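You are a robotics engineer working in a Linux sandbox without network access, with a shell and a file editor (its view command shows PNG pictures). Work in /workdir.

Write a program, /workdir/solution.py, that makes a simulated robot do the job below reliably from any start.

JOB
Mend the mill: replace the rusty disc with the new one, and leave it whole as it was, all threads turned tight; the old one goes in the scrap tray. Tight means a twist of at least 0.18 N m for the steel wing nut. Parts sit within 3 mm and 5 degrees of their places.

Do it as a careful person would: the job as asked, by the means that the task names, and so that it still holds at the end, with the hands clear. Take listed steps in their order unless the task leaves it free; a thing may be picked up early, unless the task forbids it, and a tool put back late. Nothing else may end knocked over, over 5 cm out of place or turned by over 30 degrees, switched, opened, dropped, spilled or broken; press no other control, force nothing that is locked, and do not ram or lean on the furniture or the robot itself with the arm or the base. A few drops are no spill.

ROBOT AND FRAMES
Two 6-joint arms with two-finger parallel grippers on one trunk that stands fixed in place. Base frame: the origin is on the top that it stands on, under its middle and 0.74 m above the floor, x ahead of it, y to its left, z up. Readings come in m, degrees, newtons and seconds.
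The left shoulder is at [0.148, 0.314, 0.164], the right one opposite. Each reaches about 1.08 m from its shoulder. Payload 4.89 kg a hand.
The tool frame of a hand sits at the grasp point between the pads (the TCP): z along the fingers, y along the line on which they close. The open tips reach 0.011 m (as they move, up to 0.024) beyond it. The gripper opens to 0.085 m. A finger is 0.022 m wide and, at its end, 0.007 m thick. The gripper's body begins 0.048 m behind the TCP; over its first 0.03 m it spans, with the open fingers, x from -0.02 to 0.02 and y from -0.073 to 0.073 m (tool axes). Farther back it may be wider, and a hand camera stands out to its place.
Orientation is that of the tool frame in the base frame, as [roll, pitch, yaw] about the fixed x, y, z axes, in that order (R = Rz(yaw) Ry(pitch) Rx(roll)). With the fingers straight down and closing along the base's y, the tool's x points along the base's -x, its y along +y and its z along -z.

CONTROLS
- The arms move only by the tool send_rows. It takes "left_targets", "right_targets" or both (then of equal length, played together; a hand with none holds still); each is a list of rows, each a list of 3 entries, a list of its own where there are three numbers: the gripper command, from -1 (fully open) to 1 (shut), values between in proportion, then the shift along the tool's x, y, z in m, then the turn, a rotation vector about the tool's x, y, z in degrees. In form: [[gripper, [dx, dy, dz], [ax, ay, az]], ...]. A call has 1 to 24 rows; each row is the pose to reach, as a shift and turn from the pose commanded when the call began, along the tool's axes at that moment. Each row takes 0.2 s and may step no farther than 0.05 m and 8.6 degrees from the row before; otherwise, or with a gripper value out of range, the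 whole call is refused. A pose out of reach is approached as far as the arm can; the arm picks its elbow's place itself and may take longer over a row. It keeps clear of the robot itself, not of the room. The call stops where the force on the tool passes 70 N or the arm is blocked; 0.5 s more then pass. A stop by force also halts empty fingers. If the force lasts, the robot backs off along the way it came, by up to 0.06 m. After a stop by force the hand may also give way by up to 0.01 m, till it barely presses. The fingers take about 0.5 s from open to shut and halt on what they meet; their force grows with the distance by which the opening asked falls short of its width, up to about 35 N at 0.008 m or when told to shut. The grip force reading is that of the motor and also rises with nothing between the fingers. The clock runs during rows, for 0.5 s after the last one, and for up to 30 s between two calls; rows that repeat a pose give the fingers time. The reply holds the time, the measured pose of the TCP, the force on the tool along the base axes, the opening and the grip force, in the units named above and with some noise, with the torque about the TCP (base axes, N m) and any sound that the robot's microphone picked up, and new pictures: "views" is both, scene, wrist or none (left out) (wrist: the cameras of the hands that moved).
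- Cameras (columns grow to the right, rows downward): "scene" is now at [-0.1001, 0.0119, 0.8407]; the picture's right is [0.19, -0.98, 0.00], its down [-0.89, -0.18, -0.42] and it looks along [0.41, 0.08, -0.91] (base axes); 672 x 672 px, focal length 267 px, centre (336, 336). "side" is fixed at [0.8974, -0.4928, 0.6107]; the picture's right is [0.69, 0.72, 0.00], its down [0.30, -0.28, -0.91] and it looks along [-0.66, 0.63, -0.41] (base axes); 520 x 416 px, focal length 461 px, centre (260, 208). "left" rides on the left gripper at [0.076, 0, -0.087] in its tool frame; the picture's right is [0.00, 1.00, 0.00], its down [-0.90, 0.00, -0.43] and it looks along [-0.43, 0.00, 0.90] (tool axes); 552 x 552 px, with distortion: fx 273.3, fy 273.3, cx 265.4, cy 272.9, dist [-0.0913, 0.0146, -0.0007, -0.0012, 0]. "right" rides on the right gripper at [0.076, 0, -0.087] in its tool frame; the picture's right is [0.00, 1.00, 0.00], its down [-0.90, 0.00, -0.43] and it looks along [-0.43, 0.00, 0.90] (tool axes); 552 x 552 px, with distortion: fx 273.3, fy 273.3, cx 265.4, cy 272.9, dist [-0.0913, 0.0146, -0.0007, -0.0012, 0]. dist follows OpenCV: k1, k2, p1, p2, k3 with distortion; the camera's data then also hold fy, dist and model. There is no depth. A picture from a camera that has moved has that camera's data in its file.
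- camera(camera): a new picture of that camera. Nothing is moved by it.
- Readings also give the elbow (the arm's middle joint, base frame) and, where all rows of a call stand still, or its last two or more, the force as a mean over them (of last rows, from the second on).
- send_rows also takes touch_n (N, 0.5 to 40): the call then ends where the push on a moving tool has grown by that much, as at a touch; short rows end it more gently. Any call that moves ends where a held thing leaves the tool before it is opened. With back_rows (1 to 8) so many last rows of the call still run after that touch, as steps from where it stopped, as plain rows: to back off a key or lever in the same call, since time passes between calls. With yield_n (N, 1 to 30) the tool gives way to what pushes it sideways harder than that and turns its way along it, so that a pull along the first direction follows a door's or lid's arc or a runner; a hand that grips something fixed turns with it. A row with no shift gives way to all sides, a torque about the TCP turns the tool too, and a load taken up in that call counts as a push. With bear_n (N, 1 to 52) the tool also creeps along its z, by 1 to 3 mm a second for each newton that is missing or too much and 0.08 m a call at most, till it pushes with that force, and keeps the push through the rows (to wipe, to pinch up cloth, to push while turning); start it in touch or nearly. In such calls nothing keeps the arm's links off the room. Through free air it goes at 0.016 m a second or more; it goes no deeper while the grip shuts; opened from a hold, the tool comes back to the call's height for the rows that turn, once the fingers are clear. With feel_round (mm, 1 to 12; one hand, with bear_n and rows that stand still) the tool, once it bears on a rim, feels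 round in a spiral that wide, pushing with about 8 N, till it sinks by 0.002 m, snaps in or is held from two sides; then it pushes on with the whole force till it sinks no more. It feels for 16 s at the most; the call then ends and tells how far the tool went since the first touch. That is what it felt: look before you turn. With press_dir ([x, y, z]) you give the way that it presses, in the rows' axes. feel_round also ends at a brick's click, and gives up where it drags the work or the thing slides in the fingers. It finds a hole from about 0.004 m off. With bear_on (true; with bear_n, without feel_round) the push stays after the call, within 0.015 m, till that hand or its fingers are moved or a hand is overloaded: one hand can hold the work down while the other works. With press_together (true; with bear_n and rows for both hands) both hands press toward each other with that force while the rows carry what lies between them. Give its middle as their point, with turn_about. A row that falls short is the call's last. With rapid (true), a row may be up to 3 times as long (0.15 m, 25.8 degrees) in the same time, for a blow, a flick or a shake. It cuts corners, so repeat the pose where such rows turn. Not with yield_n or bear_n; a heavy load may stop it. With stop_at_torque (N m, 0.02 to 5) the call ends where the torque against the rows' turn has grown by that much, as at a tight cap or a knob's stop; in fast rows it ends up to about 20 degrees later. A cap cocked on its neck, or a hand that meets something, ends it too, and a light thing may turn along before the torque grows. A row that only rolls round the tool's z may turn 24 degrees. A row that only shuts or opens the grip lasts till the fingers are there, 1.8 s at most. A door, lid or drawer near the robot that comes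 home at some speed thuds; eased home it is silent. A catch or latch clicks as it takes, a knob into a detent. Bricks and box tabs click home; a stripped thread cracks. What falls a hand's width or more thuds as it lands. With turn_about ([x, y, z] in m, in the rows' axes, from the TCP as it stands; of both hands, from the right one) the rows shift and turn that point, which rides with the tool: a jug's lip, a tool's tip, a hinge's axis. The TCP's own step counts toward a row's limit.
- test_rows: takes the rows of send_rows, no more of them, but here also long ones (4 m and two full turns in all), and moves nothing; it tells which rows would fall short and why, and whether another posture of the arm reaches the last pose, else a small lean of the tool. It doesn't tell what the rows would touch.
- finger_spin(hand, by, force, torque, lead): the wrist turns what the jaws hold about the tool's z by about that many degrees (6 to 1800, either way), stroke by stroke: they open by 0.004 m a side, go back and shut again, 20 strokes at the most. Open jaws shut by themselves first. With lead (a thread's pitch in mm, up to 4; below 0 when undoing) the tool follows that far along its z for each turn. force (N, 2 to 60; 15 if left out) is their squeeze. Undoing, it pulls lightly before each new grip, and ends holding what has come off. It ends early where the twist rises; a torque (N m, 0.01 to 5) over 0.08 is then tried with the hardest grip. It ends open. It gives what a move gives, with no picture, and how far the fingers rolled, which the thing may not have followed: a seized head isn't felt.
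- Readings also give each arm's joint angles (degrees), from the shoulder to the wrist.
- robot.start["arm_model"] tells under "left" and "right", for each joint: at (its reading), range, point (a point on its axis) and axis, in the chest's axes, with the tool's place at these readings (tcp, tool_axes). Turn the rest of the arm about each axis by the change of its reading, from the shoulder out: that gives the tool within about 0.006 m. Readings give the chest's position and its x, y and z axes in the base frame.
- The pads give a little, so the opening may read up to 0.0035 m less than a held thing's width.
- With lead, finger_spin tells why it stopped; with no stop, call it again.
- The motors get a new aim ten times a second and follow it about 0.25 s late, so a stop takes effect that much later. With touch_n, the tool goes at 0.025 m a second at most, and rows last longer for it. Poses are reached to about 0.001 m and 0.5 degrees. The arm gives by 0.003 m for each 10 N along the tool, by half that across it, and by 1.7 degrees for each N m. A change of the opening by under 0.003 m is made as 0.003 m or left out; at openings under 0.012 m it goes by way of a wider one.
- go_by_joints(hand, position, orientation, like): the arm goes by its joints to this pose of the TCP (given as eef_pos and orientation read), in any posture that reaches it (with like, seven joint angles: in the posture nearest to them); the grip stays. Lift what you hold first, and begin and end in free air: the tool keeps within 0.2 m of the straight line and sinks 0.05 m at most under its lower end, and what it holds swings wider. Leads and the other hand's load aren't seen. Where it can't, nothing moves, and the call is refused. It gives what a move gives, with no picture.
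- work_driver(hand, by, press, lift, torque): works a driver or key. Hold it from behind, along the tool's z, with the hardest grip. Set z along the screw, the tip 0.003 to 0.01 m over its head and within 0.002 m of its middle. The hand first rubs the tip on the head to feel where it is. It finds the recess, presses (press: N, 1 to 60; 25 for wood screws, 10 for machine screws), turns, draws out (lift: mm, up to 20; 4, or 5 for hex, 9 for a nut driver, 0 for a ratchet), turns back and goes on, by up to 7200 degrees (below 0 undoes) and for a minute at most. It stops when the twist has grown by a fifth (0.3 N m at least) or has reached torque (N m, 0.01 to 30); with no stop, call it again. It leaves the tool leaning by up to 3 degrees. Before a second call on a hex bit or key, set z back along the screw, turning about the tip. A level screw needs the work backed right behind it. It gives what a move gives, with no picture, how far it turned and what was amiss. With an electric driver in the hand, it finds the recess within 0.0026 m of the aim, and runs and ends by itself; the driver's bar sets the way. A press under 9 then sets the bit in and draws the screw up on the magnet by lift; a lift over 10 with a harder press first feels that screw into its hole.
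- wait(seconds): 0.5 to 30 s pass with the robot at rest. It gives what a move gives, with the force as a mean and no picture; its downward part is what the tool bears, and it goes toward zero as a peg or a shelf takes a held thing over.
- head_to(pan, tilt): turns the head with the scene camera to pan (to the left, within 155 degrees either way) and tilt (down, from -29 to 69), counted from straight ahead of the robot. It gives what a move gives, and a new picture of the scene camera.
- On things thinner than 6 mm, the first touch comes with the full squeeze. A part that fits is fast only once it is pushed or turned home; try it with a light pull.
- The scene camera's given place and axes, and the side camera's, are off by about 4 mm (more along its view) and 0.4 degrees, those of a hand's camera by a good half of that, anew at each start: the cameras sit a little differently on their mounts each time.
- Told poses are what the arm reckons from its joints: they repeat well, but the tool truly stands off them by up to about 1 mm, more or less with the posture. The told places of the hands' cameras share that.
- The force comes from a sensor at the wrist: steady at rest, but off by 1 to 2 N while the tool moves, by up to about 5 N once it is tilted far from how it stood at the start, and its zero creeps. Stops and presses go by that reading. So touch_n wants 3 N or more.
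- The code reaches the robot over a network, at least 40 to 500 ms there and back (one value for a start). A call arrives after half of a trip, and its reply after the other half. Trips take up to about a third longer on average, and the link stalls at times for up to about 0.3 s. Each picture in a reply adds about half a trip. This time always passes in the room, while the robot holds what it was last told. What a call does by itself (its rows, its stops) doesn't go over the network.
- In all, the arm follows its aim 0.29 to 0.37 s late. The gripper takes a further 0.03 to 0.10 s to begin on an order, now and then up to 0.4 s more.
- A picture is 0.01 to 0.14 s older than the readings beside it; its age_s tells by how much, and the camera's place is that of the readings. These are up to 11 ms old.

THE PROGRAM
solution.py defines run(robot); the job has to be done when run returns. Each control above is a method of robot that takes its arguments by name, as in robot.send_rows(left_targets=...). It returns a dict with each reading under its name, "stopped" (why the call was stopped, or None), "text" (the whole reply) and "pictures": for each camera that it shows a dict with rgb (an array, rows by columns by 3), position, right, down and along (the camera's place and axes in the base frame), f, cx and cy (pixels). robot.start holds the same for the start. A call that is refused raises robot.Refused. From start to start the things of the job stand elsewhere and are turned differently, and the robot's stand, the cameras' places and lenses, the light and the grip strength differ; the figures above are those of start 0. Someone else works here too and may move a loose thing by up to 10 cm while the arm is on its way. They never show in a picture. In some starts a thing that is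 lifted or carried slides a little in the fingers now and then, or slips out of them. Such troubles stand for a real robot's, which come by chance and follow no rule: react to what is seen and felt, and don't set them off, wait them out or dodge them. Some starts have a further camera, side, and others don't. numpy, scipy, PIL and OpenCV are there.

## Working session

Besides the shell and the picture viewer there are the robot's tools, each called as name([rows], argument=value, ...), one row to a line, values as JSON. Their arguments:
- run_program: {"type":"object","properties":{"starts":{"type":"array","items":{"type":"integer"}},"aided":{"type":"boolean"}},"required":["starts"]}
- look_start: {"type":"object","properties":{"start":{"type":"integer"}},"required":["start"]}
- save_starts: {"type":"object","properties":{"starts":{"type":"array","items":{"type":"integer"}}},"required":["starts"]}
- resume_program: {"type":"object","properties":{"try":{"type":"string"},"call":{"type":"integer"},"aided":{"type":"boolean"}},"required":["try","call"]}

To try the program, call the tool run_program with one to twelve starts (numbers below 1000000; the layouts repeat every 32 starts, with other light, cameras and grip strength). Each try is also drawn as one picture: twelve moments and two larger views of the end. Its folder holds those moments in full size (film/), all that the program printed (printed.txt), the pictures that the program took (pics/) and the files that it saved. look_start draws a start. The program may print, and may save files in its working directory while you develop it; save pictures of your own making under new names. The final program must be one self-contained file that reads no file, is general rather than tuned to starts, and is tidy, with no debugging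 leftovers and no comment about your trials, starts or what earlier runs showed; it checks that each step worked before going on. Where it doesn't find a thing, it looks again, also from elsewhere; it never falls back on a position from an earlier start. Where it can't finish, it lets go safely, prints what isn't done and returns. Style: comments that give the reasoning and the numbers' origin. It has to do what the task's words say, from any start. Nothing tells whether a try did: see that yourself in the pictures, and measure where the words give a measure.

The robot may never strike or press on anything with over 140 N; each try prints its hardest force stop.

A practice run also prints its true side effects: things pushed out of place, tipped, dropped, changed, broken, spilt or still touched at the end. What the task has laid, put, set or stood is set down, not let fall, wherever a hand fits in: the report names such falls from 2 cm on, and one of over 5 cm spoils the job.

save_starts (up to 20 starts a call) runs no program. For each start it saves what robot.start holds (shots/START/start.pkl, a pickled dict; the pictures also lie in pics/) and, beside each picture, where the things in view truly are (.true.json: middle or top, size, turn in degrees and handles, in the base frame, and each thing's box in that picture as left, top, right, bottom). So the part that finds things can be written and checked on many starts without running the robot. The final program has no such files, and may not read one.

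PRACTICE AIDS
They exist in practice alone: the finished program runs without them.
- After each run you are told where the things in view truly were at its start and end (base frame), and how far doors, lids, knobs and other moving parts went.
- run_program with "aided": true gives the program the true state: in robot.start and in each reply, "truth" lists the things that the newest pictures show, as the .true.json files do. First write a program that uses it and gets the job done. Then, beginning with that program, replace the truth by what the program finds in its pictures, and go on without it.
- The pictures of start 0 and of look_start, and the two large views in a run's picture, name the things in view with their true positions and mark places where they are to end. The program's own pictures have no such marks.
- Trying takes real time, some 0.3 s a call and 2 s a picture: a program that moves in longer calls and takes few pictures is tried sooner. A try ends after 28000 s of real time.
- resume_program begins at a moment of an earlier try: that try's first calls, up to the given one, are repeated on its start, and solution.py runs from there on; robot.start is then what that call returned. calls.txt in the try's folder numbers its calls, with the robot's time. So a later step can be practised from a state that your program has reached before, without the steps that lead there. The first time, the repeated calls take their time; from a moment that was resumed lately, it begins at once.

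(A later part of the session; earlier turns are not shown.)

```bash
cd /workdir && cat src/4_see.py src/5_world.py
```

```text
# ---------------------------------------------------------------- fitting shapes to pictures
# Steel mirrors the bench and the light varies, so things are known by their edges: a shape is a
# set of convex pieces, and its outlines are moved until they lie on edges in the pictures.

SURE, PROVEN = 0.3, 0.2       # values of match and of proof (see there) that chance doesn't give


def lathe(*profile, at=np.eye(4)):
    """Corners (mm) of a turned piece, from pairs of place along z and radius."""
    angles = np.arange(28) * 2 * np.pi / 28
    return carry(at, [(r * np.cos(a), r * np.sin(a), z) for z, r in profile for a in angles])


def block(xs, ys, zs):
    return np.array(list(product(xs, ys, zs)), float)


class Shape:
    def __init__(self, *pieces):
        self.planes, ends, normals = [], [], []
        for corners in pieces:
            hull = ConvexHull(np.asarray(corners) * MM)
            self.planes.append(np.unique(hull.equations.round(7), axis=0))
            for face, neighbours in enumerate(hull.neighbors):
                for corner, other in enumerate(neighbours):
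                    pair = hull.equations[[face, other], :3]
                    if other > face and pair[0] @ pair[1] < 0.99999:
                        ends.append(hull.points[np.delete(hull.simplices[face], corner)])
                        normals.append(pair)
        self.ends, self.normals = np.array(ends), np.array(normals)
        self.sharp = (self.normals[:, 0] * self.normals[:, 1]).sum(1) < 0.5
        corners = self.ends.reshape(-1, 3)
        self.middle = (corners.min(0) + corners.max(0)) / 2
        self.size = norm(corners - self.middle).max()

    def hides(self, points, eye, margin=-0.2 * MM):
        """Whether the shape, grown by the margin, lies between the eye and each of the points."""
        hidden = np.zeros(len(points), bool)
        near = np.flatnonzero(sight_gaps(points, eye, self.middle[None])[:, 0] < self.size + margin)
        for planes in self.planes:
            here, there = (p @ planes[:, :3].T + planes[:, 3] - margin for p in (points[near], eye))
            with np.errstate(divide="ignore", invalid="ignore"):
                cut = here / (here - there)
            enter = np.where(here > 0, np.where(there > 0, 2, cut), 0).max(1)
            hidden[near] |= enter < np.where((here <= 0) & (there > 0), cut, 1).min(1)
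        return hidden

    def outline(self, eye, spacing):
        """Evenly spaced points on the silhouettes and sharp edges seen from the eye, and their directions."""
        facing = np.einsum("ek,efk->ef", eye - self.ends[:, 0], self.normals) > 0
        ends = self.ends[(facing[:, 0] != facing[:, 1]) | (self.sharp & facing.any(1))]
        ways = ends[:, 1] - ends[:, 0]
        reach = np.cumsum(norm(ways))
        marks = np.arange(spacing / 2, reach[-1], spacing)
        edge = np.searchsorted(reach, marks)
        points = ends[edge, 1] - unit(ways[edge]) * (reach[edge] - marks)[:, None]
        shown = ~self.hides(points, eye)
        return points[shown], unit(ways[edge])[shown]


def sight_gaps(points, eye, places):
    """How near the lines of sight from the eye to the points come to each of some places."""
    length, ways = norm(points - eye)[:, None], unit(points - eye)
    along = ways @ (places - eye).T
    nearest = np.clip(along, 0, length)
    return np.sqrt(np.maximum(norm(places - eye) ** 2 - 2 * nearest * along + nearest ** 2, 0))


def sample(image, pixels):
    """The image between its pixels, for any array of (column, row)."""
    flat = np.asarray(pixels, np.float32).reshape(-1, 2) - 0.5
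    padded = np.resize(flat, (-(-len(flat) // 1024), 1024, 2))
    values = cv2.remap(image, padded, None, cv2.INTER_LINEAR, borderMode=cv2.BORDER_REPLICATE)
    return values.reshape(-1, *image.shape[2:])[:len(flat)].reshape(np.shape(pixels)[:-1] + image.shape[2:])


class View:
    """A picture of a hand's camera, and what stood in the way when it was taken."""

    FAINT = 0.035                                      # a slope of log colour per pixel that is barely an edge

    def __init__(self, hand, picture, robot, shapes):
        self.hand, self.robot, self.shapes = hand, robot, shapes
        self.told = pose(picture["position"], np.column_stack([picture[k] for k in ("right", "down", "along")]))
        self.focal = np.array([picture["f"], picture.get("fy", picture["f"])])
        self.centre, self.lens = np.array([picture["cx"], picture["cy"]]), picture.get("dist", np.zeros(5))
        self.size = np.array(picture["rgb"].shape[1::-1])
        # In logarithms a shadow only adds a constant, and halving the grey part favours changes of colour.
        self.logs = np.log(cv2.GaussianBlur(picture["rgb"].astype(np.float32), (0, 0), 0.9) + 15)
        down, right = np.gradient(self.logs - self.logs.mean(2, keepdims=True) / 2, axis=(0, 1))
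        xx, yy, xy = ((a * b).sum(2) for a, b in ((right, right), (down, down), (right, down)))
        self.slopes = np.dstack([xx + yy, xx - yy, 2 * xy])
        # Edge directions with their angles doubled, so that dark on light counts like light on dark.
        self.grain = self.slopes / (self.slopes[..., :1] + self.FAINT ** 2)

    @property
    def camera(self):
        return self.told @ self.hand.mount_error

    def project(self, points, camera=None):
        local = carry(inverse(self.camera if camera is None else camera), points)
        x, y = np.moveaxis(np.clip(local[..., :2] / np.maximum(local[..., 2:], 1e-4), -1.6, 1.6), -1, 0)
        (k1, k2, p1, p2, k3), r = self.lens, x * x + y * y
        grow = 1 + r * (k1 + r * (k2 + r * k3))
        return self.centre + self.focal * np.stack([x * grow + 2 * p1 * x * y + p2 * (r + 2 * x * x),
                                                    y * grow + 2 * p2 * x * y + p1 * (r + 2 * y * y)], -1)

    def shows(self, points, without=(), margin=1.5 * MM):
        """Whether points are in the picture, and behind neither the robot nor a known thing."""
        eye, pixels = self.camera[:3, 3], self.project(points)
        shown = ((pixels > 5) & (pixels < self.size - 5)).all(1)
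        shown[shown] = (sight_gaps(points[shown], eye, self.robot[:, :3]) > self.robot[:, 3] + margin).all(1)
        for name, (shape, frame) in self.shapes.items():
            if name not in without:
                shown[shown] = ~shape.hides(carry(inverse(frame), points[shown]), carry(inverse(frame), eye), margin)
        return shown

    def outline(self, shape, frame, without=(), spacing=3):
        """A shape's outline points here (its own frame; so many pixels apart), the directions
        across them in the picture, and the share of the outline that these points are."""
        eye = carry(inverse(frame), self.camera[:3, 3])
        points, ways = shape.outline(eye, spacing * norm(eye - shape.middle) / self.focal[0])
        along = unit(self.project(carry(frame, points + MM * ways)) - self.project(carry(frame, points)))
        shown = self.shows(carry(frame, points), without)
        return points[shown], along[shown, ::-1] * (1, -1), shown.mean()


def doubled(across):
    return np.stack([across[..., 0] ** 2 - across[..., 1] ** 2, 2 * across[..., 0] * across[..., 1]], -1)


def match(views, shape, frame, without=(), moves=np.zeros((1, 3))):
    """How well the outlines lie on edges, 1 at best and about 0 by chance, for each of some
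    small moves of the shape. What is hidden counts a little against it."""
    total, weight = np.zeros(len(moves)), 1e-9
    for view in views:
        points, across, share = view.outline(shape, frame, without)
        if len(points):
            middle = carry(frame, points.mean(0))
            pixels = view.project(carry(frame, points)) + (view.project(middle + moves) - view.project(middle))[:, None]
            total += share * (sample(view.grain, pixels)[..., 1:] * doubled(across)).sum(2).mean(1)
        weight += share
    return total / max(weight, 0.6)


def proof(views, shape, frame, without=()):
    """Like match, but in each view the weakest side or direction of the outline counts.

    A small shape can lie along any long edge by chance, but not all round.
    """
    bins, worst = np.array([turn(Z, angle)[:2, 0] for angle in range(0, 360, 60)]).T, []
    for view in views:
        points, across, _ = view.outline(shape, frame, without)
        pixels = view.project(carry(frame, np.vstack([shape.middle, points])))
        agree = (sample(view.grain, pixels)[1:, 1:] * doubled(across)).sum(1)
        weights = np.hstack([np.maximum(unit(pixels[1:] - pixels[0]) @ bins, 0), (1 + doubled(across) @ bins) / 2]) ** 2
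        worst.append((agree @ weights / (weights.sum(0) + 1)).min())
    return np.mean(worst)


def search(views, shape, frames, reach, step, without=()):
    """Pairs of match and frame, the best first: each frame at its best move along the bench."""
    moves = block(*[np.arange(-reach, reach + step / 2, step)] * 2, [0])
    scores = [match(views, shape, frame, without, moves) for frame in frames]
    found = [(score.max(), pose(moves[score.argmax()]) @ frame) for score, frame in zip(scores, frames)]
    return sorted(found, key=lambda entry: -entry[0])


def nudge(values):
    """A small change of pose: three shifts in mm and three turns in degrees."""
    return pose(np.multiply(values[:3], MM), Rotation.from_rotvec(np.radians(values[3:])).as_matrix())


def fit(views, shape, frame, free, without=(), reaches=(6, 4, 3, 2, 2), mount=False):
    """Move a shape onto the edges of some views, looking so many pixels to either side.

    free(frame, values) gives the frame changed by up to three values, in mm or degrees. With
    mount, the camera's seat on the hand is fitted too; the data sheet has it within 3 mm and
    0.25 degrees.
    """
    hand, count = views[0].hand, 9 if mount else 3
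    stiffness, moved = np.r_[[1e-3] * 3, [3.0 ** -2] * 3, [0.25 ** -2] * 3][:count], np.zeros(count)
    for reach in reaches:
        steps, slopes, misses, weights = np.arange(-reach - 0.5, reach + 0.6, 0.25), [], [], []
        for view in views:
            points, across, _ = view.outline(shape, frame, without)
            if not len(points):
                continue

            def place(values):
                camera = view.camera @ nudge(values[3:]) if mount else view.camera
                return view.project(carry(free(frame, values[:3]), points), camera)
            pixels = place(np.zeros(count))
            seen = sample(view.slopes, pixels[:, None] + steps[:, None] * across[:, None])
            square = np.maximum((seen[..., 1:] * doubled(across)[:, None]).sum(2), 0)
            peaks = (square[:, 1:-1] > square[:, :-2]) & (square[:, 1:-1] >= square[:, 2:])
            worth = peaks * (square / (square + (2 * View.FAINT) ** 2) * np.exp(-0.7 * (steps / reach) ** 2))[:, 1:-1]
            # The peak's middle is the mean of the pixel round it, weighted by the strength.
            near = square * (np.abs(steps - steps[1 + worth.argmax(1), None]) < 1.1) + 1e-12
            misses.append(near @ steps / near.sum(1))
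            weights.append(worth.max(1))
            slopes.append(np.column_stack([((place(0.1 * one) - pixels) * across).sum(1) / 0.1 for one in np.eye(count)]))
        if not misses:
            break
        slopes, misses, weights, change = np.vstack(slopes), np.hstack(misses), np.hstack(weights), np.zeros(count)
        for _ in range(5):
            # Neighbouring points err together, by about a pixel: ten of them count as one.
            trust = 0.1 * weights / (1 + ((misses - slopes @ change) / (0.35 * reach)) ** 2)
            normal = slopes.T * trust @ slopes + np.diag(stiffness)
            change = np.linalg.solve(normal, slopes.T * trust @ misses - stiffness * moved)
        frame, moved = free(frame, change[:3]), moved + change
        if mount:
            hand.mount_error = hand.mount_error @ nudge(change[3:])
    return frame


def on_bench(frame, values):
    """What stands on the bench can shift along it and turn about the upright."""
    return pose(frame[:3, 3] + (values[0] * MM, values[1] * MM, 0), turn(Z, values[2])[:3, :3] @ frame[:3, :3])


def best_fit(views, shape, frames, reach, step, without=()):
    """Match and frame of the best of some frames on the bench, after search and fit."""
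    fitted = [fit(views, shape, frame, on_bench, without)
              for _, frame in search(views, shape, frames, reach, step, without)[:3]]
    return max(((match(views, shape, frame, without)[0], frame) for frame in fitted), key=lambda entry: entry[0])


# ---------------------------------------------------------------- the mill and its parts
# Sizes were measured in close pictures; shapes and rods are given in mm. The mill's frame lies on
# the shaft, in the plane where the nuts seat: x up, z out of the mill. A part's frame lies in its
# flat face, z along its bore; a nut's wings spread along x.

SHAFT_HEIGHT = 0.125
STUD = 0.060                  # the two studs lie this far to either side of the shaft
THREAD = 0.006                # a nut is free after six turns of 1 mm
NUT_OFF = 0.016               # and 3 mm clear of its stud's tip when it is this far out
DISC_HOME = -0.053            # where the disc's face lies when it is home
# The disc leaves the shaft after 31 mm. With the yoke 37 mm back it can be lifted out between
# the sleeves with 3 mm to spare on both sides, and the yoke still hangs on the studs.
DISC_OUT, YOKE_OUT = 0.034, 0.037
HOPPER_BACK, HOPPER_TOP = 144.5, 116.5
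TRAY_SIZE, TRAY_FLOOR, TRAY_WALL = np.array([0.144, 0.124]), 0.004, 0.030
# The mill is bolted halfway along its bench and faces the front edge, which is about this far off.
BENCH_DEPTH, BENCH_HALF, MILL_INSET = 0.7, 0.6, 0.17


def disc_pieces(z=0):
    at = shift(z=z)
    return lathe((0, 30), (0.7, 42), (4.5, 42), (8.5, 38), at=at), lathe((8.5, 13.2), (42, 13.2), at=at)


def wing(side):
    edge = [(6.5, 3), (10, 3.5), (15, 8), (17.8, 13), (17.8, 17.5), (15.5, 20), (11.5, 19), (7.5, 14.5), (5.5, 8.5)]
    return [(side * x, y, z) for x, z in edge for y in (-1.7, 1.7)]


BODY_PIECES = [lathe((-89, 31), (-69, 42), (-54, 42)), lathe((-180, 30), (-89, 30)),
               lathe((40, 23), (80, 50), (HOPPER_TOP, 54), at=shift(z=-HOPPER_BACK) @ turn(Y, 90)),
               block((-6.5, 6.5), (-60, 60), (-70.5, -61)),
               *(lathe((-74, 10.2), (-59.5, 10.2), at=shift(y=y)) for y in (-60, 60))]
YOKE_PIECES = [block((-7, 7), (-60, 60), (-8, -0.5)), lathe((-9, 12), (4.7, 12)), lathe((4.7, 2.7), (16.2, 2.7)),
               lathe((16.2, 12), (25.5, 12)), *(lathe((-59.5, 8.3), (0.2, 8.3), at=shift(y=y)) for y in (-60, 60))]
STAND_PIECES = [block((-125, -115), (-42, 42), (-176, -72)), block((-125, 0), (-24, 24), (-146, -96)),
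                block((-110, 15), (-12, 12), (-214, -180)), lathe((-304, 16), (-204, 16), at=shift(x=-95))]
WHOLE_MILL = Shape(*BODY_PIECES, *YOKE_PIECES, *disc_pieces(DISC_HOME / MM))
BARE_MILL, YOKE = Shape(*BODY_PIECES, *STAND_PIECES), Shape(*YOKE_PIECES)
HOPPER_RIM = Shape(lathe((-0.5, 53), (0, 53)))
BENCH = Shape(block((-BENCH_DEPTH / MM, 0), (-BENCH_HALF / MM, BENCH_HALF / MM), (-0.5, 0)))


def mill_pose(x, y, heading):
    return aimed((x, y, SHAFT_HEIGHT), turn(Z, heading)[:3, 0], Z)


def rods(frame, *rows):
    """Cylinders from rows of (end, end, radius)."""
    return [cylinder(*carry(frame, np.array([a, b]) * MM), radius * MM) for a, b, radius in rows]


def mill_solids(mill):
    return rods(mill,
                ((80, 0, -144), (117, 0, -144), 55), ((55, 0, -144), (80, 0, -144), 50),    # hopper
                ((30, 0, -144), (55, 0, -144), 36),
                ((0, 0, -210), (0, 0, -79), 32), ((0, 0, -84), (0, 0, -53), 45),            # body, bell
                ((0, -62, -66), (0, 62, -66), 12),                                          # lugs
                ((-125, 0, -121), (0, 0, -121), 26), ((-125, 0, -124), (-110, 0, -124), 64),  # stand
                ((-105, 0, -204), (0, 0, -204), 14), ((-95, 0, -302), (-95, 0, -204), 17))  # crank


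def yoke_solids(mill, slide):
    yoke = mill @ shift(z=slide)
    sleeves = [((0, v, -59), (0, v, 0), 8) for v in (-60, 60)]
    studs = [((0, v, -59), (0, v, 13), 2.5) for v in (-60, 60)]
    return (rods(yoke, *sleeves, ((0, 0, -11), (0, 0, 26), 12)) + rods(mill, *studs)
            + [box(yoke, np.array([-7, -60, -8]) * MM, np.array([7, 60, 0]) * MM)])


def tray_solids(tray):
    """Its four walls, thickened by what its place may be off."""
    walls = []
    for axis, side in product((0, 1), (-1, 1)):
        low, high = np.r_[-TRAY_SIZE / 2 - 0.006, 0], np.r_[TRAY_SIZE / 2 + 0.006, TRAY_WALL + 0.002]
        low[axis], high[axis] = np.sort(side * (TRAY_SIZE[axis] / 2 + np.array([-0.003, 0.006])))
        walls.append(box(tray, low, high))
    return walls


def bench_solids(bench, side):
    """The bench (its frame: on the front edge, x outward) and the room round it.

    Walls are assumed right behind it and beside the end where the idle arm stands. On the
    working arm's side (the sign of y) the shoulder overhangs the end, so only low things can be there.
    """
    def beyond(xs, near, top):
        ys = np.sort([side * near, side * 2 * np.sign(near)])
        return box(bench, (xs[0], ys[0], -1), (xs[1], ys[1], top))
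    return [box(bench, (-BENCH_DEPTH, -BENCH_HALF, -0.12), (0, BENCH_HALF, 0)),
            box(bench, (-1, -2, -1), (-BENCH_DEPTH - 0.01, 2, 2)), beyond((-1, 2), -BENCH_HALF - 0.035, 2),
            beyond((-1, 0), BENCH_HALF, 0.06), beyond((-1, 0), BENCH_HALF + 0.2, 0.3),
            beyond((-1, -0.35), BENCH_HALF, 0.3)]


def ring(radius, height, size, count):
    angles = np.arange(count) * 2 * np.pi / count
    return [(radius * np.cos(a), radius * np.sin(a), height, size) for a in angles]


def side_hold(tilt, height, depth):
    """The tool in a part's frame: coming from +x, tilted from the bore's axis by so much, with
    the camera towards the part's face and the finger tips reaching past the axis by depth."""
    lean = turn(Y, tilt)[:3, :3]
    along = -lean[:, 2]
    return aimed(Z * height + along * (depth - tip_reach(0)), along, lean[:, 0])


class Kind:
    """A kind of loose thing: its shape, and the ways it can rest with its middle over the origin."""

    def __init__(self, shape, radius, solids, period, tumbles=()):
        self.shape, self.radius, self.solids, self.period = shape, radius * MM, solids, period
        step = min(15, 360 // radius)                  # degrees; its rim moves by 6 mm for each
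        frames = [turn(Z, yaw) for yaw in range(0, period, step)]
        frames += [turn(Z, yaw) @ tumble for tumble in tumbles for yaw in range(0, 360, step)]
        self.rests = [pose(carry(frame, shape.middle) * (-1, -1, 0)) @ self.grounded(frame) for frame in frames]

    def grounded(self, frame):
        return shift(z=-carry(frame, self.shape.ends)[..., 2].min()) @ frame

    def record(self, link, name, frame):
        link.record(name, self.shape, frame, self.solids(frame))


class Part(Kind):
    """A kind of thing that the fingers take.

    steps (from, to, radius) and balls stand in for it at rest and in the hand. For the side hold,
    the pads' middle is pad_height over its face, they open so wide and shut on about the gauge.
    """

    def __init__(self, shape, steps, period, tumbles, balls, gauge, pad_height, opening):
        super().__init__(shape, steps[0][2], lambda frame: rods(frame, *[((0, 0, a), (0, 0, b), r) for a, b, r in steps]),
                         period, tumbles)
        self.balls, self.turns = np.array(balls) * MM, [turn(Z, yaw) for yaw in range(0, 360, max(period, 15))]
        self.gauge, self.pad_height, self.opening = gauge * MM, pad_height * MM, opening * MM

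    def load(self, hold):
        """Its balls in the frame of a tool that holds it so."""
        return np.column_stack([carry(inverse(hold), self.balls[:, :3]), self.balls[:, 3]])

    def tipped(self, hold, angle):
        """Its frame when it is tipped on its edge so that the tool stands steeper by an angle."""
        return self.grounded(turn(np.cross(Z, hold[:3, 2]), angle))


TRAY = Kind(Shape(*(block(*sides, (0, 30)) for s in (-1, 1)
                    for sides in (((s * 72, s * 75), (-59, 59)), ((-69, 69), (s * 62, s * 65))))),
            radius=90, solids=tray_solids, period=180)
# A nut is pinched flat by both wings, above its hub; fallen over, it rests on its hub and one wing.
NUT = Part(Shape(lathe((0, 7.3), (9, 6.7)), wing(-1), wing(1), lathe((8.5, 3.2), (9.3, 3.2))),
           steps=[(0, 20, 18)], period=180, tumbles=[turn(X, 90) @ turn(Z, roll) for roll in (-17, 17)],
           balls=[(0, 0, 7, 7), (10, 0, 13, 7), (-10, 0, 13, 7)], gauge=4.5, pad_height=24, opening=32)
# A disc is pinched by its hub; fallen over, it rests on its rim and the hub's end.
DISC = Part(Shape(*disc_pieces(), lathe((41.5, 6.3), (42.3, 6.3))),
            steps=[(0, 10, 42), (10, 42, 14)], period=1, tumbles=[turn(Y, 127.5)],
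            balls=ring(37, 5, 5.5, 20) + ring(22, 6, 6, 8) + [(0, 0, 29, 14)], gauge=27.5, pad_height=26.5, opening=40)


def upright(frame):
    return frame[2, 2] > 0.99


def pinches(kind, frame):
    """Ways to pick up a part that rests on the bench: those that hold it in a known attitude,
    and rough ones. Each is a list of holds, the fingers' opening, and how far they then sink."""
    def both_ways(holds):
        return [hold @ turn(Z, flip) for hold in holds for flip in (0, 180)]

    def low(point, headings, tilts):
        """Holds with the pads' lowest corner by a point and 2.5 mm over the ground."""
        ground = pose(carry(frame, point) * (1, 1, 0) + Z * carry(frame, kind.shape.ends)[..., 2].min())
        return both_ways(inverse(frame) @ ground @ turn(Z, heading) @ shift(x=-np.interp(tilt, (0, 20, 60), (0, 7, 3.5)) * MM)
                         @ side_hold(tilt, 0.0025 + 0.011 * np.sin(np.radians(tilt)), 0)
                         for heading in headings for tilt in tilts), 0.05, 0.0035

    if kind is DISC:
        hub = both_ways(spin @ side_hold(tilt, 0.03, depth)
                        for spin in kind.turns for tilt in (0, 15, 30, 45, 60, 72) for depth in (0.014, 0.008)), 0.05, 0
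        return hub, hub
    rough = low(kind.shape.middle, range(0, 360, 20), range(0, 61, 15))
    if upright(frame):                                 # flat by the wings, the tips just clear of the hub
        return (both_ways(spin @ shift(x=0.0065) @ side_hold(tilt, 0.0115, 0) @ shift(x=-0.003)
                          for spin in kind.turns for tilt in range(0, 46, 15)), 0.03, 0), rough
    # A lying nut is taken from wing tip to wing tip, the tool leaning away from its face.
    return low(0.015 * Z, [np.degrees(np.arctan2(frame[1, 2], frame[0, 2]))], (10, 20, 30, 40)), rough
```

```bash
cd /workdir && cat src/6_eyes.py x_log.py
```

```text
# ---------------------------------------------------------------- looking
# Only the hands' cameras are used: the others may be blocked, and can't come near enough.

CELL = 0.005                  # the bench is mapped in squares of this size
TALL = 0.28                   # the leaflet is the tallest thing on it, with 0.265


def disk(size):
    return cv2.getStructuringElement(cv2.MORPH_ELLIPSE, (2 * round(size / CELL / 2) + 1,) * 2)


class Eyes:
    def __init__(self, link):
        self.link = link
        self.hand = self.mill = self.bench = None
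        self.views = []                                # those of the survey
        self.random = np.random.default_rng(0)         # so that a second look differs from the first

    def shoot(self, hand):
        picture = self.link.call("camera", camera=hand.name)["pictures"][hand.name]
        robot = np.vstack([post_balls(), *(h.arm.balls(h.joints, h.width) for h in self.link.hands.values())])
        return View(hand, picture, robot, self.link.shapes)

    def glance(self, hand, point):
        """Look towards a point from high up, in a room not known yet: the shoulder doesn't turn."""
        now = hand.joints
        postures = np.array(list(product([now[0]], [np.clip(now[1], -8, 4)], range(45, 96, 10), range(0, 181, 15),
                                         range(30, 151, 15), range(-165, 166, 15))), float)
        cameras = hand.arm.tools(postures) @ CAMERA
        place, sight = cameras[:, :3, 3], (cameras @ turn(X, 11))[:, :3, 2]
        cost = (2 * norm(unit(point - place) - sight) + 2 * abs(place[:, 2] - 0.62)
                + norm((place - point)[:, :2]) + 0.2 * norm((postures - now) * SWEEP))
        room = hand.room()
        for goal in postures[np.argsort(cost)[:300]]:
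            if (room(between(now, goal, 0.03)) > min(0.03, room(now)[0] - 0.003)).all():
                with suppress(NoRoom):
                    hand.travel(hand.arm.tools(goal)[0])
                    break
        self.views.append(self.shoot(hand))

    def look(self, point, distance, others=(), without=()):
        """A view of a point, with a clear line of sight and unlike some other views.

        The point is put 10 degrees above the picture's middle, as the fingers fill the bottom.
        """
        hand = self.hand
        cameras = np.array([pose(point) @ turn(Z, side) @ turn(Y, 180 + slant) @ turn(Z, roll) @ shift(z=-distance) @ turn(X, -10)
                            for slant, side in [(0, 0), *product((20, 38, 55), range(0, 360, 45))]
                            for roll in range(0, 360, 30)])
        cameras = cameras[(cameras @ inverse(CAMERA))[:, 2, 3] > 0.08]     # above parts not found yet
        tools, parts = cameras @ inverse(CAMERA), np.linspace(0.15, 1, 18)
        sights = point + (cameras[:, None, :3, 3] - point) * parts[:, None]
        solids = post_solids() + hand.other.solids + self.link.solids(without=("room", *without))
        clear = (np.min([solid(sights) for solid in solids], 0) / (parts * distance)).min(1)
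        cost = (0.1 * np.maximum(0.2 - clear, 0) + 0.006 * (1 + cameras[:, 2, 2]) + 0.002 * self.random.random(len(tools))
                + 0.004 * np.nan_to_num(norm((hand.arm.solve(tools) - hand.joints) * SWEEP)))
        for view in others:
            cost += 0.01 * np.maximum(1 - norm(twist(inverse(view.told) @ cameras)) / 120, 0)
            cost += 0.01 * np.maximum(1 - norm(cameras[:, :3, 2] - view.told[:3, 2]) / 0.6, 0)
        best, = hand.best([(index,) for index in range(len(tools))], lambda index: [tools[index]],
                          lambda index: cost[index], "look", enough=0.03, width=max(hand.width, hand.opening))
        hand.travel(tools[best])
        return self.shoot(hand)

    def look_round(self, point, distance, count, without=()):
        views = []
        for _ in range(count):
            views.append(self.look(point, distance, views, without))
        return views

    # ---- the first survey

    def from_shoulders(self, points):
        return np.min([norm((points - hand.arm.shoulder)[..., :2]) for hand in self.link.hands.values()], 0)

    def survey(self):
        """Find the mill and map its bench; choose the working hand and park the other one."""
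        link = self.link
        # Until it has been seen, all that is low counts as taken, but for the shoulders' own room.
        link.things["clutter"] = [lambda points: np.maximum(points[..., 2] - 0.3, 0.32 - self.from_shoulders(points))]
        for ahead, aside in ((0.12, 0.08), (0.25, 0.25), (0.1, -0.2), (0.45, 0)):
            for hand in link.hands.values():
                self.glance(hand, np.array([ahead, np.sign(hand.arm.shoulder[1]) * aside, 0]))
            quality, mill = self.spot_mill()
            if quality > SURE:
                break
        else:
            raise Trouble("the mill wasn't found")
        self.set_mill(mill, aimed(carry(mill, (-SHAFT_HEIGHT, 0, MILL_INSET)), Z, mill[:3, 2]))

        # The arm on the emptier half of the bench does the work.
        crowd = self.map_bench()
        side = 1 if crowd[:, :crowd.shape[1] // 2].sum() > crowd[:, crowd.shape[1] // 2:].sum() else -1
        self.hand = max(link.hands.values(), key=lambda hand: side * hand.arm.shoulder @ self.bench[:3, 1])
        link.things["room"] = bench_solids(self.bench, side)
        self.park(self.hand.other)

        self.views.append(self.look(carry(self.bench, (-0.15, side * 0.17, 0)), 0.45))
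        close = self.look_round(carry(mill, (0, 0, -0.03)), 0.22, 4, without=("mill", "yoke", "rusty disc"))
        self.views += close
        mill = self.measure_mill(close)
        self.set_mill(mill, aimed(carry(mill, (-SHAFT_HEIGHT, 0, MILL_INSET)), Z, mill[:3, 2]))
        moves = np.arange(-0.06, 0.06, MM)[:, None] * mill[:3, 2]
        self.bench = pose(moves[match(self.views[-5:], BENCH, self.bench, moves=moves).argmax()]) @ self.bench
        link.things["room"] = bench_solids(self.bench, side)
        link.over_bench = box(self.bench, (-BENCH_DEPTH, -BENCH_HALF, -1), (0, BENCH_HALF, 2))
        self.map_bench()

    def spot_mill(self):
        """Match and pose of the mill in far views: first its hopper's rim, then the way it faces."""
        tiles = [shift(x, y, SHAFT_HEIGHT + HOPPER_TOP * MM) for x in np.arange(-0.4, 0.7, 0.08) for y in np.arange(-0.6, 0.61, 0.08)
                 if self.from_shoulders(np.array([x, y, 0])) > 0.15]
        whole = list(self.link.shapes)
        return max((best_fit(self.views, WHOLE_MILL, [mill_pose(*rim[:2, 3], heading) @ shift(z=HOPPER_BACK * MM)
                                                      for heading in range(0, 360, 4)], 0.008, 0.002, whole)
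                    for _, rim in search(self.views, HOPPER_RIM, tiles, 0.04, 0.004)[:3]), key=lambda entry: entry[0])

    def measure_mill(self, views):
        """The mill's pose to a millimetre, and with it the way the camera really sits on the hand.

        A camera that is 5 mm off lets outlines catch on the wrong edges, hence the several starts.
        """
        hand, own, tries = views[0].hand, list(self.link.shapes), []
        for offset in (0 * Z, *np.eye(3), *-np.eye(3)):
            mill, hand.mount_error = self.mill, pose(0.005 * offset)
            for reaches in ((12, 10, 8, 6, 4, 3), (8, 6, 4, 3, 2), (4, 3, 2, 2, 2)):
                _, mill = search(views, WHOLE_MILL, [on_bench(mill, (0, 0, yaw)) for yaw in range(-8, 9, 2)], 0.016, 0.002, own)[0]
                mill = fit(views, WHOLE_MILL, mill, on_bench, own, reaches, mount=True)
            tries.append((match(views, WHOLE_MILL, mill, own)[0], mill, hand.mount_error))
            if tries[-1][0] > 0.56:
                break
        quality, mill, hand.mount_error = max(tries, key=lambda entry: entry[0])
        if quality < 0.4:
            raise Trouble("the mill wasn't made out from near")
        return mill

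    def set_mill(self, mill, bench):
        self.mill, self.bench = mill, bench
        self.link.record("mill", BARE_MILL, mill, mill_solids(mill))
        self.link.record("yoke", YOKE, mill, yoke_solids(mill, 0))
        DISC.record(self.link, "rusty disc", mill @ shift(z=DISC_HOME))

    def cells(self):
        xs, ys = np.arange(CELL / 2 - BENCH_DEPTH, 0, CELL), np.arange(CELL / 2 - BENCH_HALF, BENCH_HALF, CELL)
        return carry(self.bench, block(xs, ys, [0])).reshape(len(xs), len(ys), 3)

    def map_bench(self):
        """Take what is wider than a loose part and wasn't seen to be bare for a tall obstacle.

        Bench and tray have far more red than blue, even in shadow; paper and steel have under
        half of that. Returns where something other than the yellow bench was seen.
        """
        cells = self.cells()
        seen, low, bare = np.zeros((3, *cells.shape[:2]), bool)
        for view in self.views:
            shown = view.shows(cells.reshape(-1, 3), margin=0.008).reshape(seen.shape)
            if shown.mean() > 0.05:
                logs = sample(view.logs, view.project(cells))
                tints = logs[..., :2] - logs[..., 2:]
                warm = tints > (0.62, 0.45) * np.percentile(tints[shown], 70, axis=0)
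                seen, low, bare = seen | shown, low | shown & warm[..., 0], bare | shown & warm[..., 1]
        # What mill, post and shoulders hide is their own room.
        under_mill = capsule(*carry(self.mill, [(-SHAFT_HEIGHT, 0, z) for z in (-0.3, 0.03)]), 0.1)
        unknown = (under_mill(cells) > 0) & (norm(cells) > 0.12) & (self.from_shoulders(cells) > 0.3)
        taken = ~low & (seen | unknown) & (self.from_shoulders(cells) > 0.16)
        # Closing fills in where the bench shows through the open ends of the leaflet's tent.
        taken = cv2.morphologyEx(np.uint8(taken), cv2.MORPH_OPEN, disk(0.11), borderValue=0)
        taken = cv2.morphologyEx(taken, cv2.MORPH_CLOSE, disk(0.12))
        apart = np.float32(ndimage.distance_transform_edt(1 - taken) * CELL - 0.025 if taken.any() else taken + 1)
        back, corner = inverse(self.bench), np.array([-BENCH_HALF, -BENCH_DEPTH])

        def clutter(points):
            flat = carry(back, points)[..., 1::-1] - corner
            inside = np.clip(flat, 0, (2 * BENCH_HALF, BENCH_DEPTH))
            return outside(sample(apart, inside / CELL) + norm(flat - inside), points[..., 2] - TALL)
        self.link.things["clutter"] = [clutter]
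        return seen & ~bare

    def park(self, hand):
        """Stand an arm upright, its shoulder's housing towards the front edge."""
        postures = [([swing, lean, 30, 120, 125, 90],) for swing in range(-90, 121, 15) for lean in (0, -15)]
        posture, = hand.best(postures, hand.arm.tools,
                             lambda joints: 1e-5 * abs(joints[1]) - 0.01 * hand.arm.chain(joints)[1][0] @ self.bench[:3, 0],
                             "park the idle arm", width=hand.width)
        hand.travel(hand.arm.tools(posture)[0])

    # ---- loose things

    def in_tray(self, point):
        return "tray" in self.link.shapes and (abs(carry(inverse(self.link.frame("tray")), point)[:2]) < TRAY_SIZE / 2).all()

    def resting(self, views, name, kind, point, reach):
        """Proof and frame of a thing that rests in some way within reach of a point."""
        ground = pose((*point[:2], TRAY_FLOOR * (kind is not TRAY and self.in_tray(point))))
        _, frame = best_fit(views, kind.shape, [ground @ rest for rest in kind.rests], reach, reach / 12, [name])
        if kind is not NUT and red(views, frame) == (name == "new disc"):
            return 0, frame
        return proof(views, kind.shape, frame, [name]), frame

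    def spot(self, view, name, kind):
        """The best guess at a thing in one view: tried where the bench shows edges that nothing known explains."""
        cells, size = self.cells()[1:-1, 1:-1] + 0.01 * Z, round(2 * kind.radius / CELL)
        shown = view.shows(cells.reshape(-1, 3), [name], margin=0.004).reshape(cells.shape[:2])
        edges = cv2.blur(np.float32(view.grain[..., 0] > 0.7), (3, 3))
        busy = sample(edges, view.project(cells)) * shown * (self.link.things["clutter"][0](cells) > -0.015)
        busy = ndimage.gaussian_filter(busy, size / 3, mode="constant")
        peaks = (busy == ndimage.maximum_filter(busy, size)) & (busy > 0.02)
        return max((self.resting([view], name, kind, point, 0.008 + kind.radius / 2)
                    for point in cells[peaks][np.argsort(-busy[peaks])[:8]]), key=lambda entry: entry[0], default=(0, None))

    def tour(self, near):
        """Views of the bench, at first round a point and then farther afield, each place twice."""
        places = sorted(carry(self.bench, block((-0.13, -0.38), (-0.32, -0.11, 0.11, 0.32), [0])), key=lambda p: norm(p - near))
        seen = [[] for _ in range(len(places) + 1)]
        for index in (0, 0, 0, *range(1, len(seen)), 0, *range(1, len(seen))):
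            with suppress(NoRoom):
                seen[index].append(self.look([near, *places][index], 0.38 if index else 0.3, seen[index]))
                yield seen[index][-1]

    def find(self, name, kind):
        """Find a loose thing on the bench, put it on record and give its frame.

        It is looked for where it is on record, or else in the survey's views, and then on a tour.
        """
        distance, near, views = 0.18 + kind.radius, carry(self.mill, (-SHAFT_HEIGHT, 0, 0)), self.views
        if name in self.link.shapes:
            frame = self.link.frame(name)
            near = carry(frame, kind.shape.middle) * (1, 1, 0)
            views = [self.look(near, distance, without=[name])]
            seen = fit(views, kind.shape, frame, on_bench, [name])
            # A part that hasn't moved is known better from where the fingers left it.
            if (not mounted(frame) and proof(views, kind.shape, seen, [name]) > PROVEN
                    and norm(seen[:3, 3] - frame[:3, 3]) < 2 * MM and (kind is DISC or norm(twist(inverse(frame) @ seen)) < 8)):
                return frame
        for view in chain(views, self.tour(near)):
            quality, frame = self.spot(view, name, kind)
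            if quality > 0.6 * PROVEN:
                point = carry(frame, kind.shape.middle)
                close = self.look_round(point, distance, 2, [name])
                quality, frame = self.resting(close, name, kind, point, 0.008 + kind.radius / 4)
                if quality > PROVEN:
                    kind.record(self.link, name, frame)
                    return frame
        raise Trouble(f"the {name} can't be found")

    def on_axis(self, name, kind, home, farthest):
        """How far out from home a part sits on its stud or shaft, and by what angle it is turned.

        None if it isn't on record there, or isn't seen there.
        """
        if name not in self.link.shapes or not mounted(self.link.frame(name)):
            return None
        outs, angles, views = np.arange(-MM, farthest, MM), range(0, kind.period, 10), []
        for count in range(1, 5):
            views.append(self.look(carry(home, kind.shape.middle), 0.16 + kind.radius, views, [name]))
            scores = np.array([match(views, kind.shape, home @ turn(Z, angle), [name], outs[:, None] * home[:3, 2])
                               for angle in angles])
            if count > 1 and scores.max() > SURE:
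                angle, out = np.unravel_index(scores.argmax(), scores.shape)
                return max(outs[out], 0), angles[angle]
        return None


def mounted(frame):
    """Whether a part's frame is up on the mill rather than on the bench."""
    return frame[2, 3] > SHAFT_HEIGHT / 2


def red(views, frame):
    """Whether a disc, or the tray's floor, is red rather than grey or yellow like the bench."""
    points = carry(frame, np.array(ring(28, 9, 0, 16) + ring(10, 42, 0, 16))[:, :3] * MM)
    logs = np.vstack([sample(view.logs, view.project(points)) for view in views])
    return np.median(logs[:, 0] - logs[:, 1]) > 0.36        # rust gives about 0.5, steel 0.1


# development logging (never part of the final file)
import traceback,time,pickle,sys
np.set_printoptions(precision=1,suppress=True,linewidth=200)
LOGF=open('log.txt','w')
def log(*a): print(*a,file=LOGF,flush=True)
def tlist(d):
    t=d.get('truth') or []
    return t.get('things',[]) if isinstance(t,dict) else t
def tshow(d,keys=('nut','disc','yoke')):
    return ' '.join('%s%s/%s'%(x['name'].split()[-1][0] if 'disc' not in x['name'] else x['name'][0].upper(),[round(v*1e3) for v in x['centre']],x.get('tilt')) for x in tlist(d) if any(k in x['name'] for k in keys)).replace(', ',',')
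_call=Link.call
NCALL=[0]
def call(s,control,**k):
    d=_call(s,control,**k);NCALL[0]+=1
    why=d.get('stopped') or ''
    if 'out of reach' in d.get('text',''): why+=str([l for l in d['text'].split('\n') if 'out of reach' in l])
    snd=[l for l in d.get('text','').split('\n') if 'sound' in l.lower() or 'hear' in l.lower()]
    h='left' if 'left_targets' in k else 'right'
    if 'feel_round' in k: log('    FEEL',[l for l in d['text'].split('\n') if 'feel' in l or 'felt' in l or 'touch' in l])
    if (why or snd) and control=='send_rows':
        log('    #%d'%NCALL[0],d['time_s'],why.replace('the force on the tool ','').split(';')[0][:170].replace('changed by as much as was asked','touch').replace(' (%s hand)'%h,''),snd or '',np.array(d[h+'_eef_pos'])*1e3,d[h+'_wrist_force'],d[h+'_width'])
    return d
Link.call=call
def allows(s,p):
    NCALL[0]+=1;p=thinned(p,24)
    try: text=s.link.robot.test_rows(**s.rows(p))["text"]
    except s.link.robot.Refused as e: text='fall short REFUSED '+str(e)
    r="fall short" not in text
    if not r: log('    refused #%d'%NCALL[0],p[-1][:3,3]*1e3,sys._getframe(1).f_code.co_name,text[:120].replace('\n',' '))
    return r
Hand.allows=allows
def short(x):
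    if isinstance(x,np.ndarray) and x.shape==(4,4): return '<%s up%.2f y%.0f>'%((x[:3,3]*1e3).round(1),x[2,2],np.degrees(np.arctan2(x[1,0],x[0,0])))
    if isinstance(x,(tuple,list)): return '('+','.join(map(short,x[:4]))+')'
    if isinstance(x,(float,np.floating)): return '%.3g'%x
    return str(x) if isinstance(x,(str,int,np.integer,bool,np.bool_,type(None))) else '.'
def wrap(cls,name,truth=True):
    f=getattr(cls,name)
    def g(s,*a,**k):
        t=time.process_time();r=f(s,*a,**k);d=s.link.latest;h=getattr(s,'hand',None)
        log('  ',name,[x for x in a if isinstance(x,(str,int))],'->',short(r),'#%d'%NCALL[0],d['time_s'],'cpu%.0f'%(time.process_time()-t),*(['w %.1f'%(h.width*1e3),tshow(d)] if truth else []));return r
    setattr(cls,name,g)
for n in('clasp','let_go'): wrap(Handler,n)
for n in('press_wing','tighten'): wrap(Job,n,False)
for n in('spot','spot_mill','measure_mill'): wrap(Eyes,n,False)
wrap(Handler,'landing',False)
def truth_error(s,kind,f):
    c=carry(f,kind.shape.middle);T=[np.array(t.get('centre') or t['top']) for t in tlist(s.link.latest) if {id(NUT):'nut',id(DISC):'disc',id(TRAY):'nix'}[id(kind)] in t['name']]
    return min(((c-t)*1e3 for t in T),key=lambda v:norm(v[:2]),default=None)
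_find=Eyes.find
def find(s,name,kind):
    n=len(SHOTS);f=_find(s,name,kind);log('   find',name,short(f),'err',truth_error(s,kind,f),'views',len(SHOTS)-n,'proof %.2f'%proof([LAST[0]],kind.shape,f,[name]),'#%d'%NCALL[0],s.link.latest['time_s']);return f
Eyes.find=find
_on=Eyes.on_axis
def on_axis(s,name,kind,home,far):
    n=len(SHOTS);r=_on(s,name,kind,home,far)
    if len(SHOTS)>n: log('   on_axis',name,short(r),'views',len(SHOTS)-n,'match %.2f'%match([LAST[0]],kind.shape,home@shift(z=r[0])@turn(Z,r[1]),[name])[0] if r else '','#%d'%NCALL[0],tshow(s.link.latest))
    return r
Eyes.on_axis=on_axis
SHOTS=[];LAST=[None];SHOTF=open('shots.pk','wb')
_shoot=Eyes.shoot
def shoot(s,hand):
    v=LAST[0]=_shoot(s,hand);d=s.link.latest;f=sys._getframe(1)
    while f.f_code.co_name in('look','look_round'): f=f.f_back
    SHOTS.append(0);pic=dict(d['pictures'][hand.name]);pic['rgb']=cv2.imencode('.png',pic['rgb'])[1]
    pickle.dump(dict(tag=f.f_code.co_name+' '+str(f.f_locals.get('name','')),call=NCALL[0],hand=hand.name,pic=pic,truth=tlist(d),tool=hand.pose,width=hand.width,mount=hand.mount_error,mill=s.mill,bench=s.bench,frames={k:x[1] for k,x in s.link.shapes.items()},joints={h.name:h.joints for h in s.link.hands.values()}),SHOTF);SHOTF.flush()
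    return v
Eyes.shoot=shoot
_best=Hand.best
def best(s,options,way,cost,purpose,**w):
    o=_best(s,options,way,cost,purpose,**w)
    if purpose!='look' and 'park' not in purpose: log('   best',purpose,short(o),'gap %.0f'%(s.gaps([way(*o)],**w)[0]*1e3))
    return o
Hand.best=best
_persist=Job.persist
def persist(s,step):
    def logged():
        try: step()
        except Exception as e:
            log('FAIL',repr(e),'#%d'%NCALL[0],s.link.latest['time_s'],' < '.join(f.name for f in traceback.extract_tb(e.__traceback__)[::-1]),tshow(s.link.latest));raise
    r=_persist(s,logged);log('DONE' if r else 'GAVE UP',getattr(step,'func',step).__name__,'#%d'%NCALL[0],s.link.latest['time_s'],'cpu %.0f'%time.process_time(),tshow(s.link.latest));return r
Job.persist=persist
```

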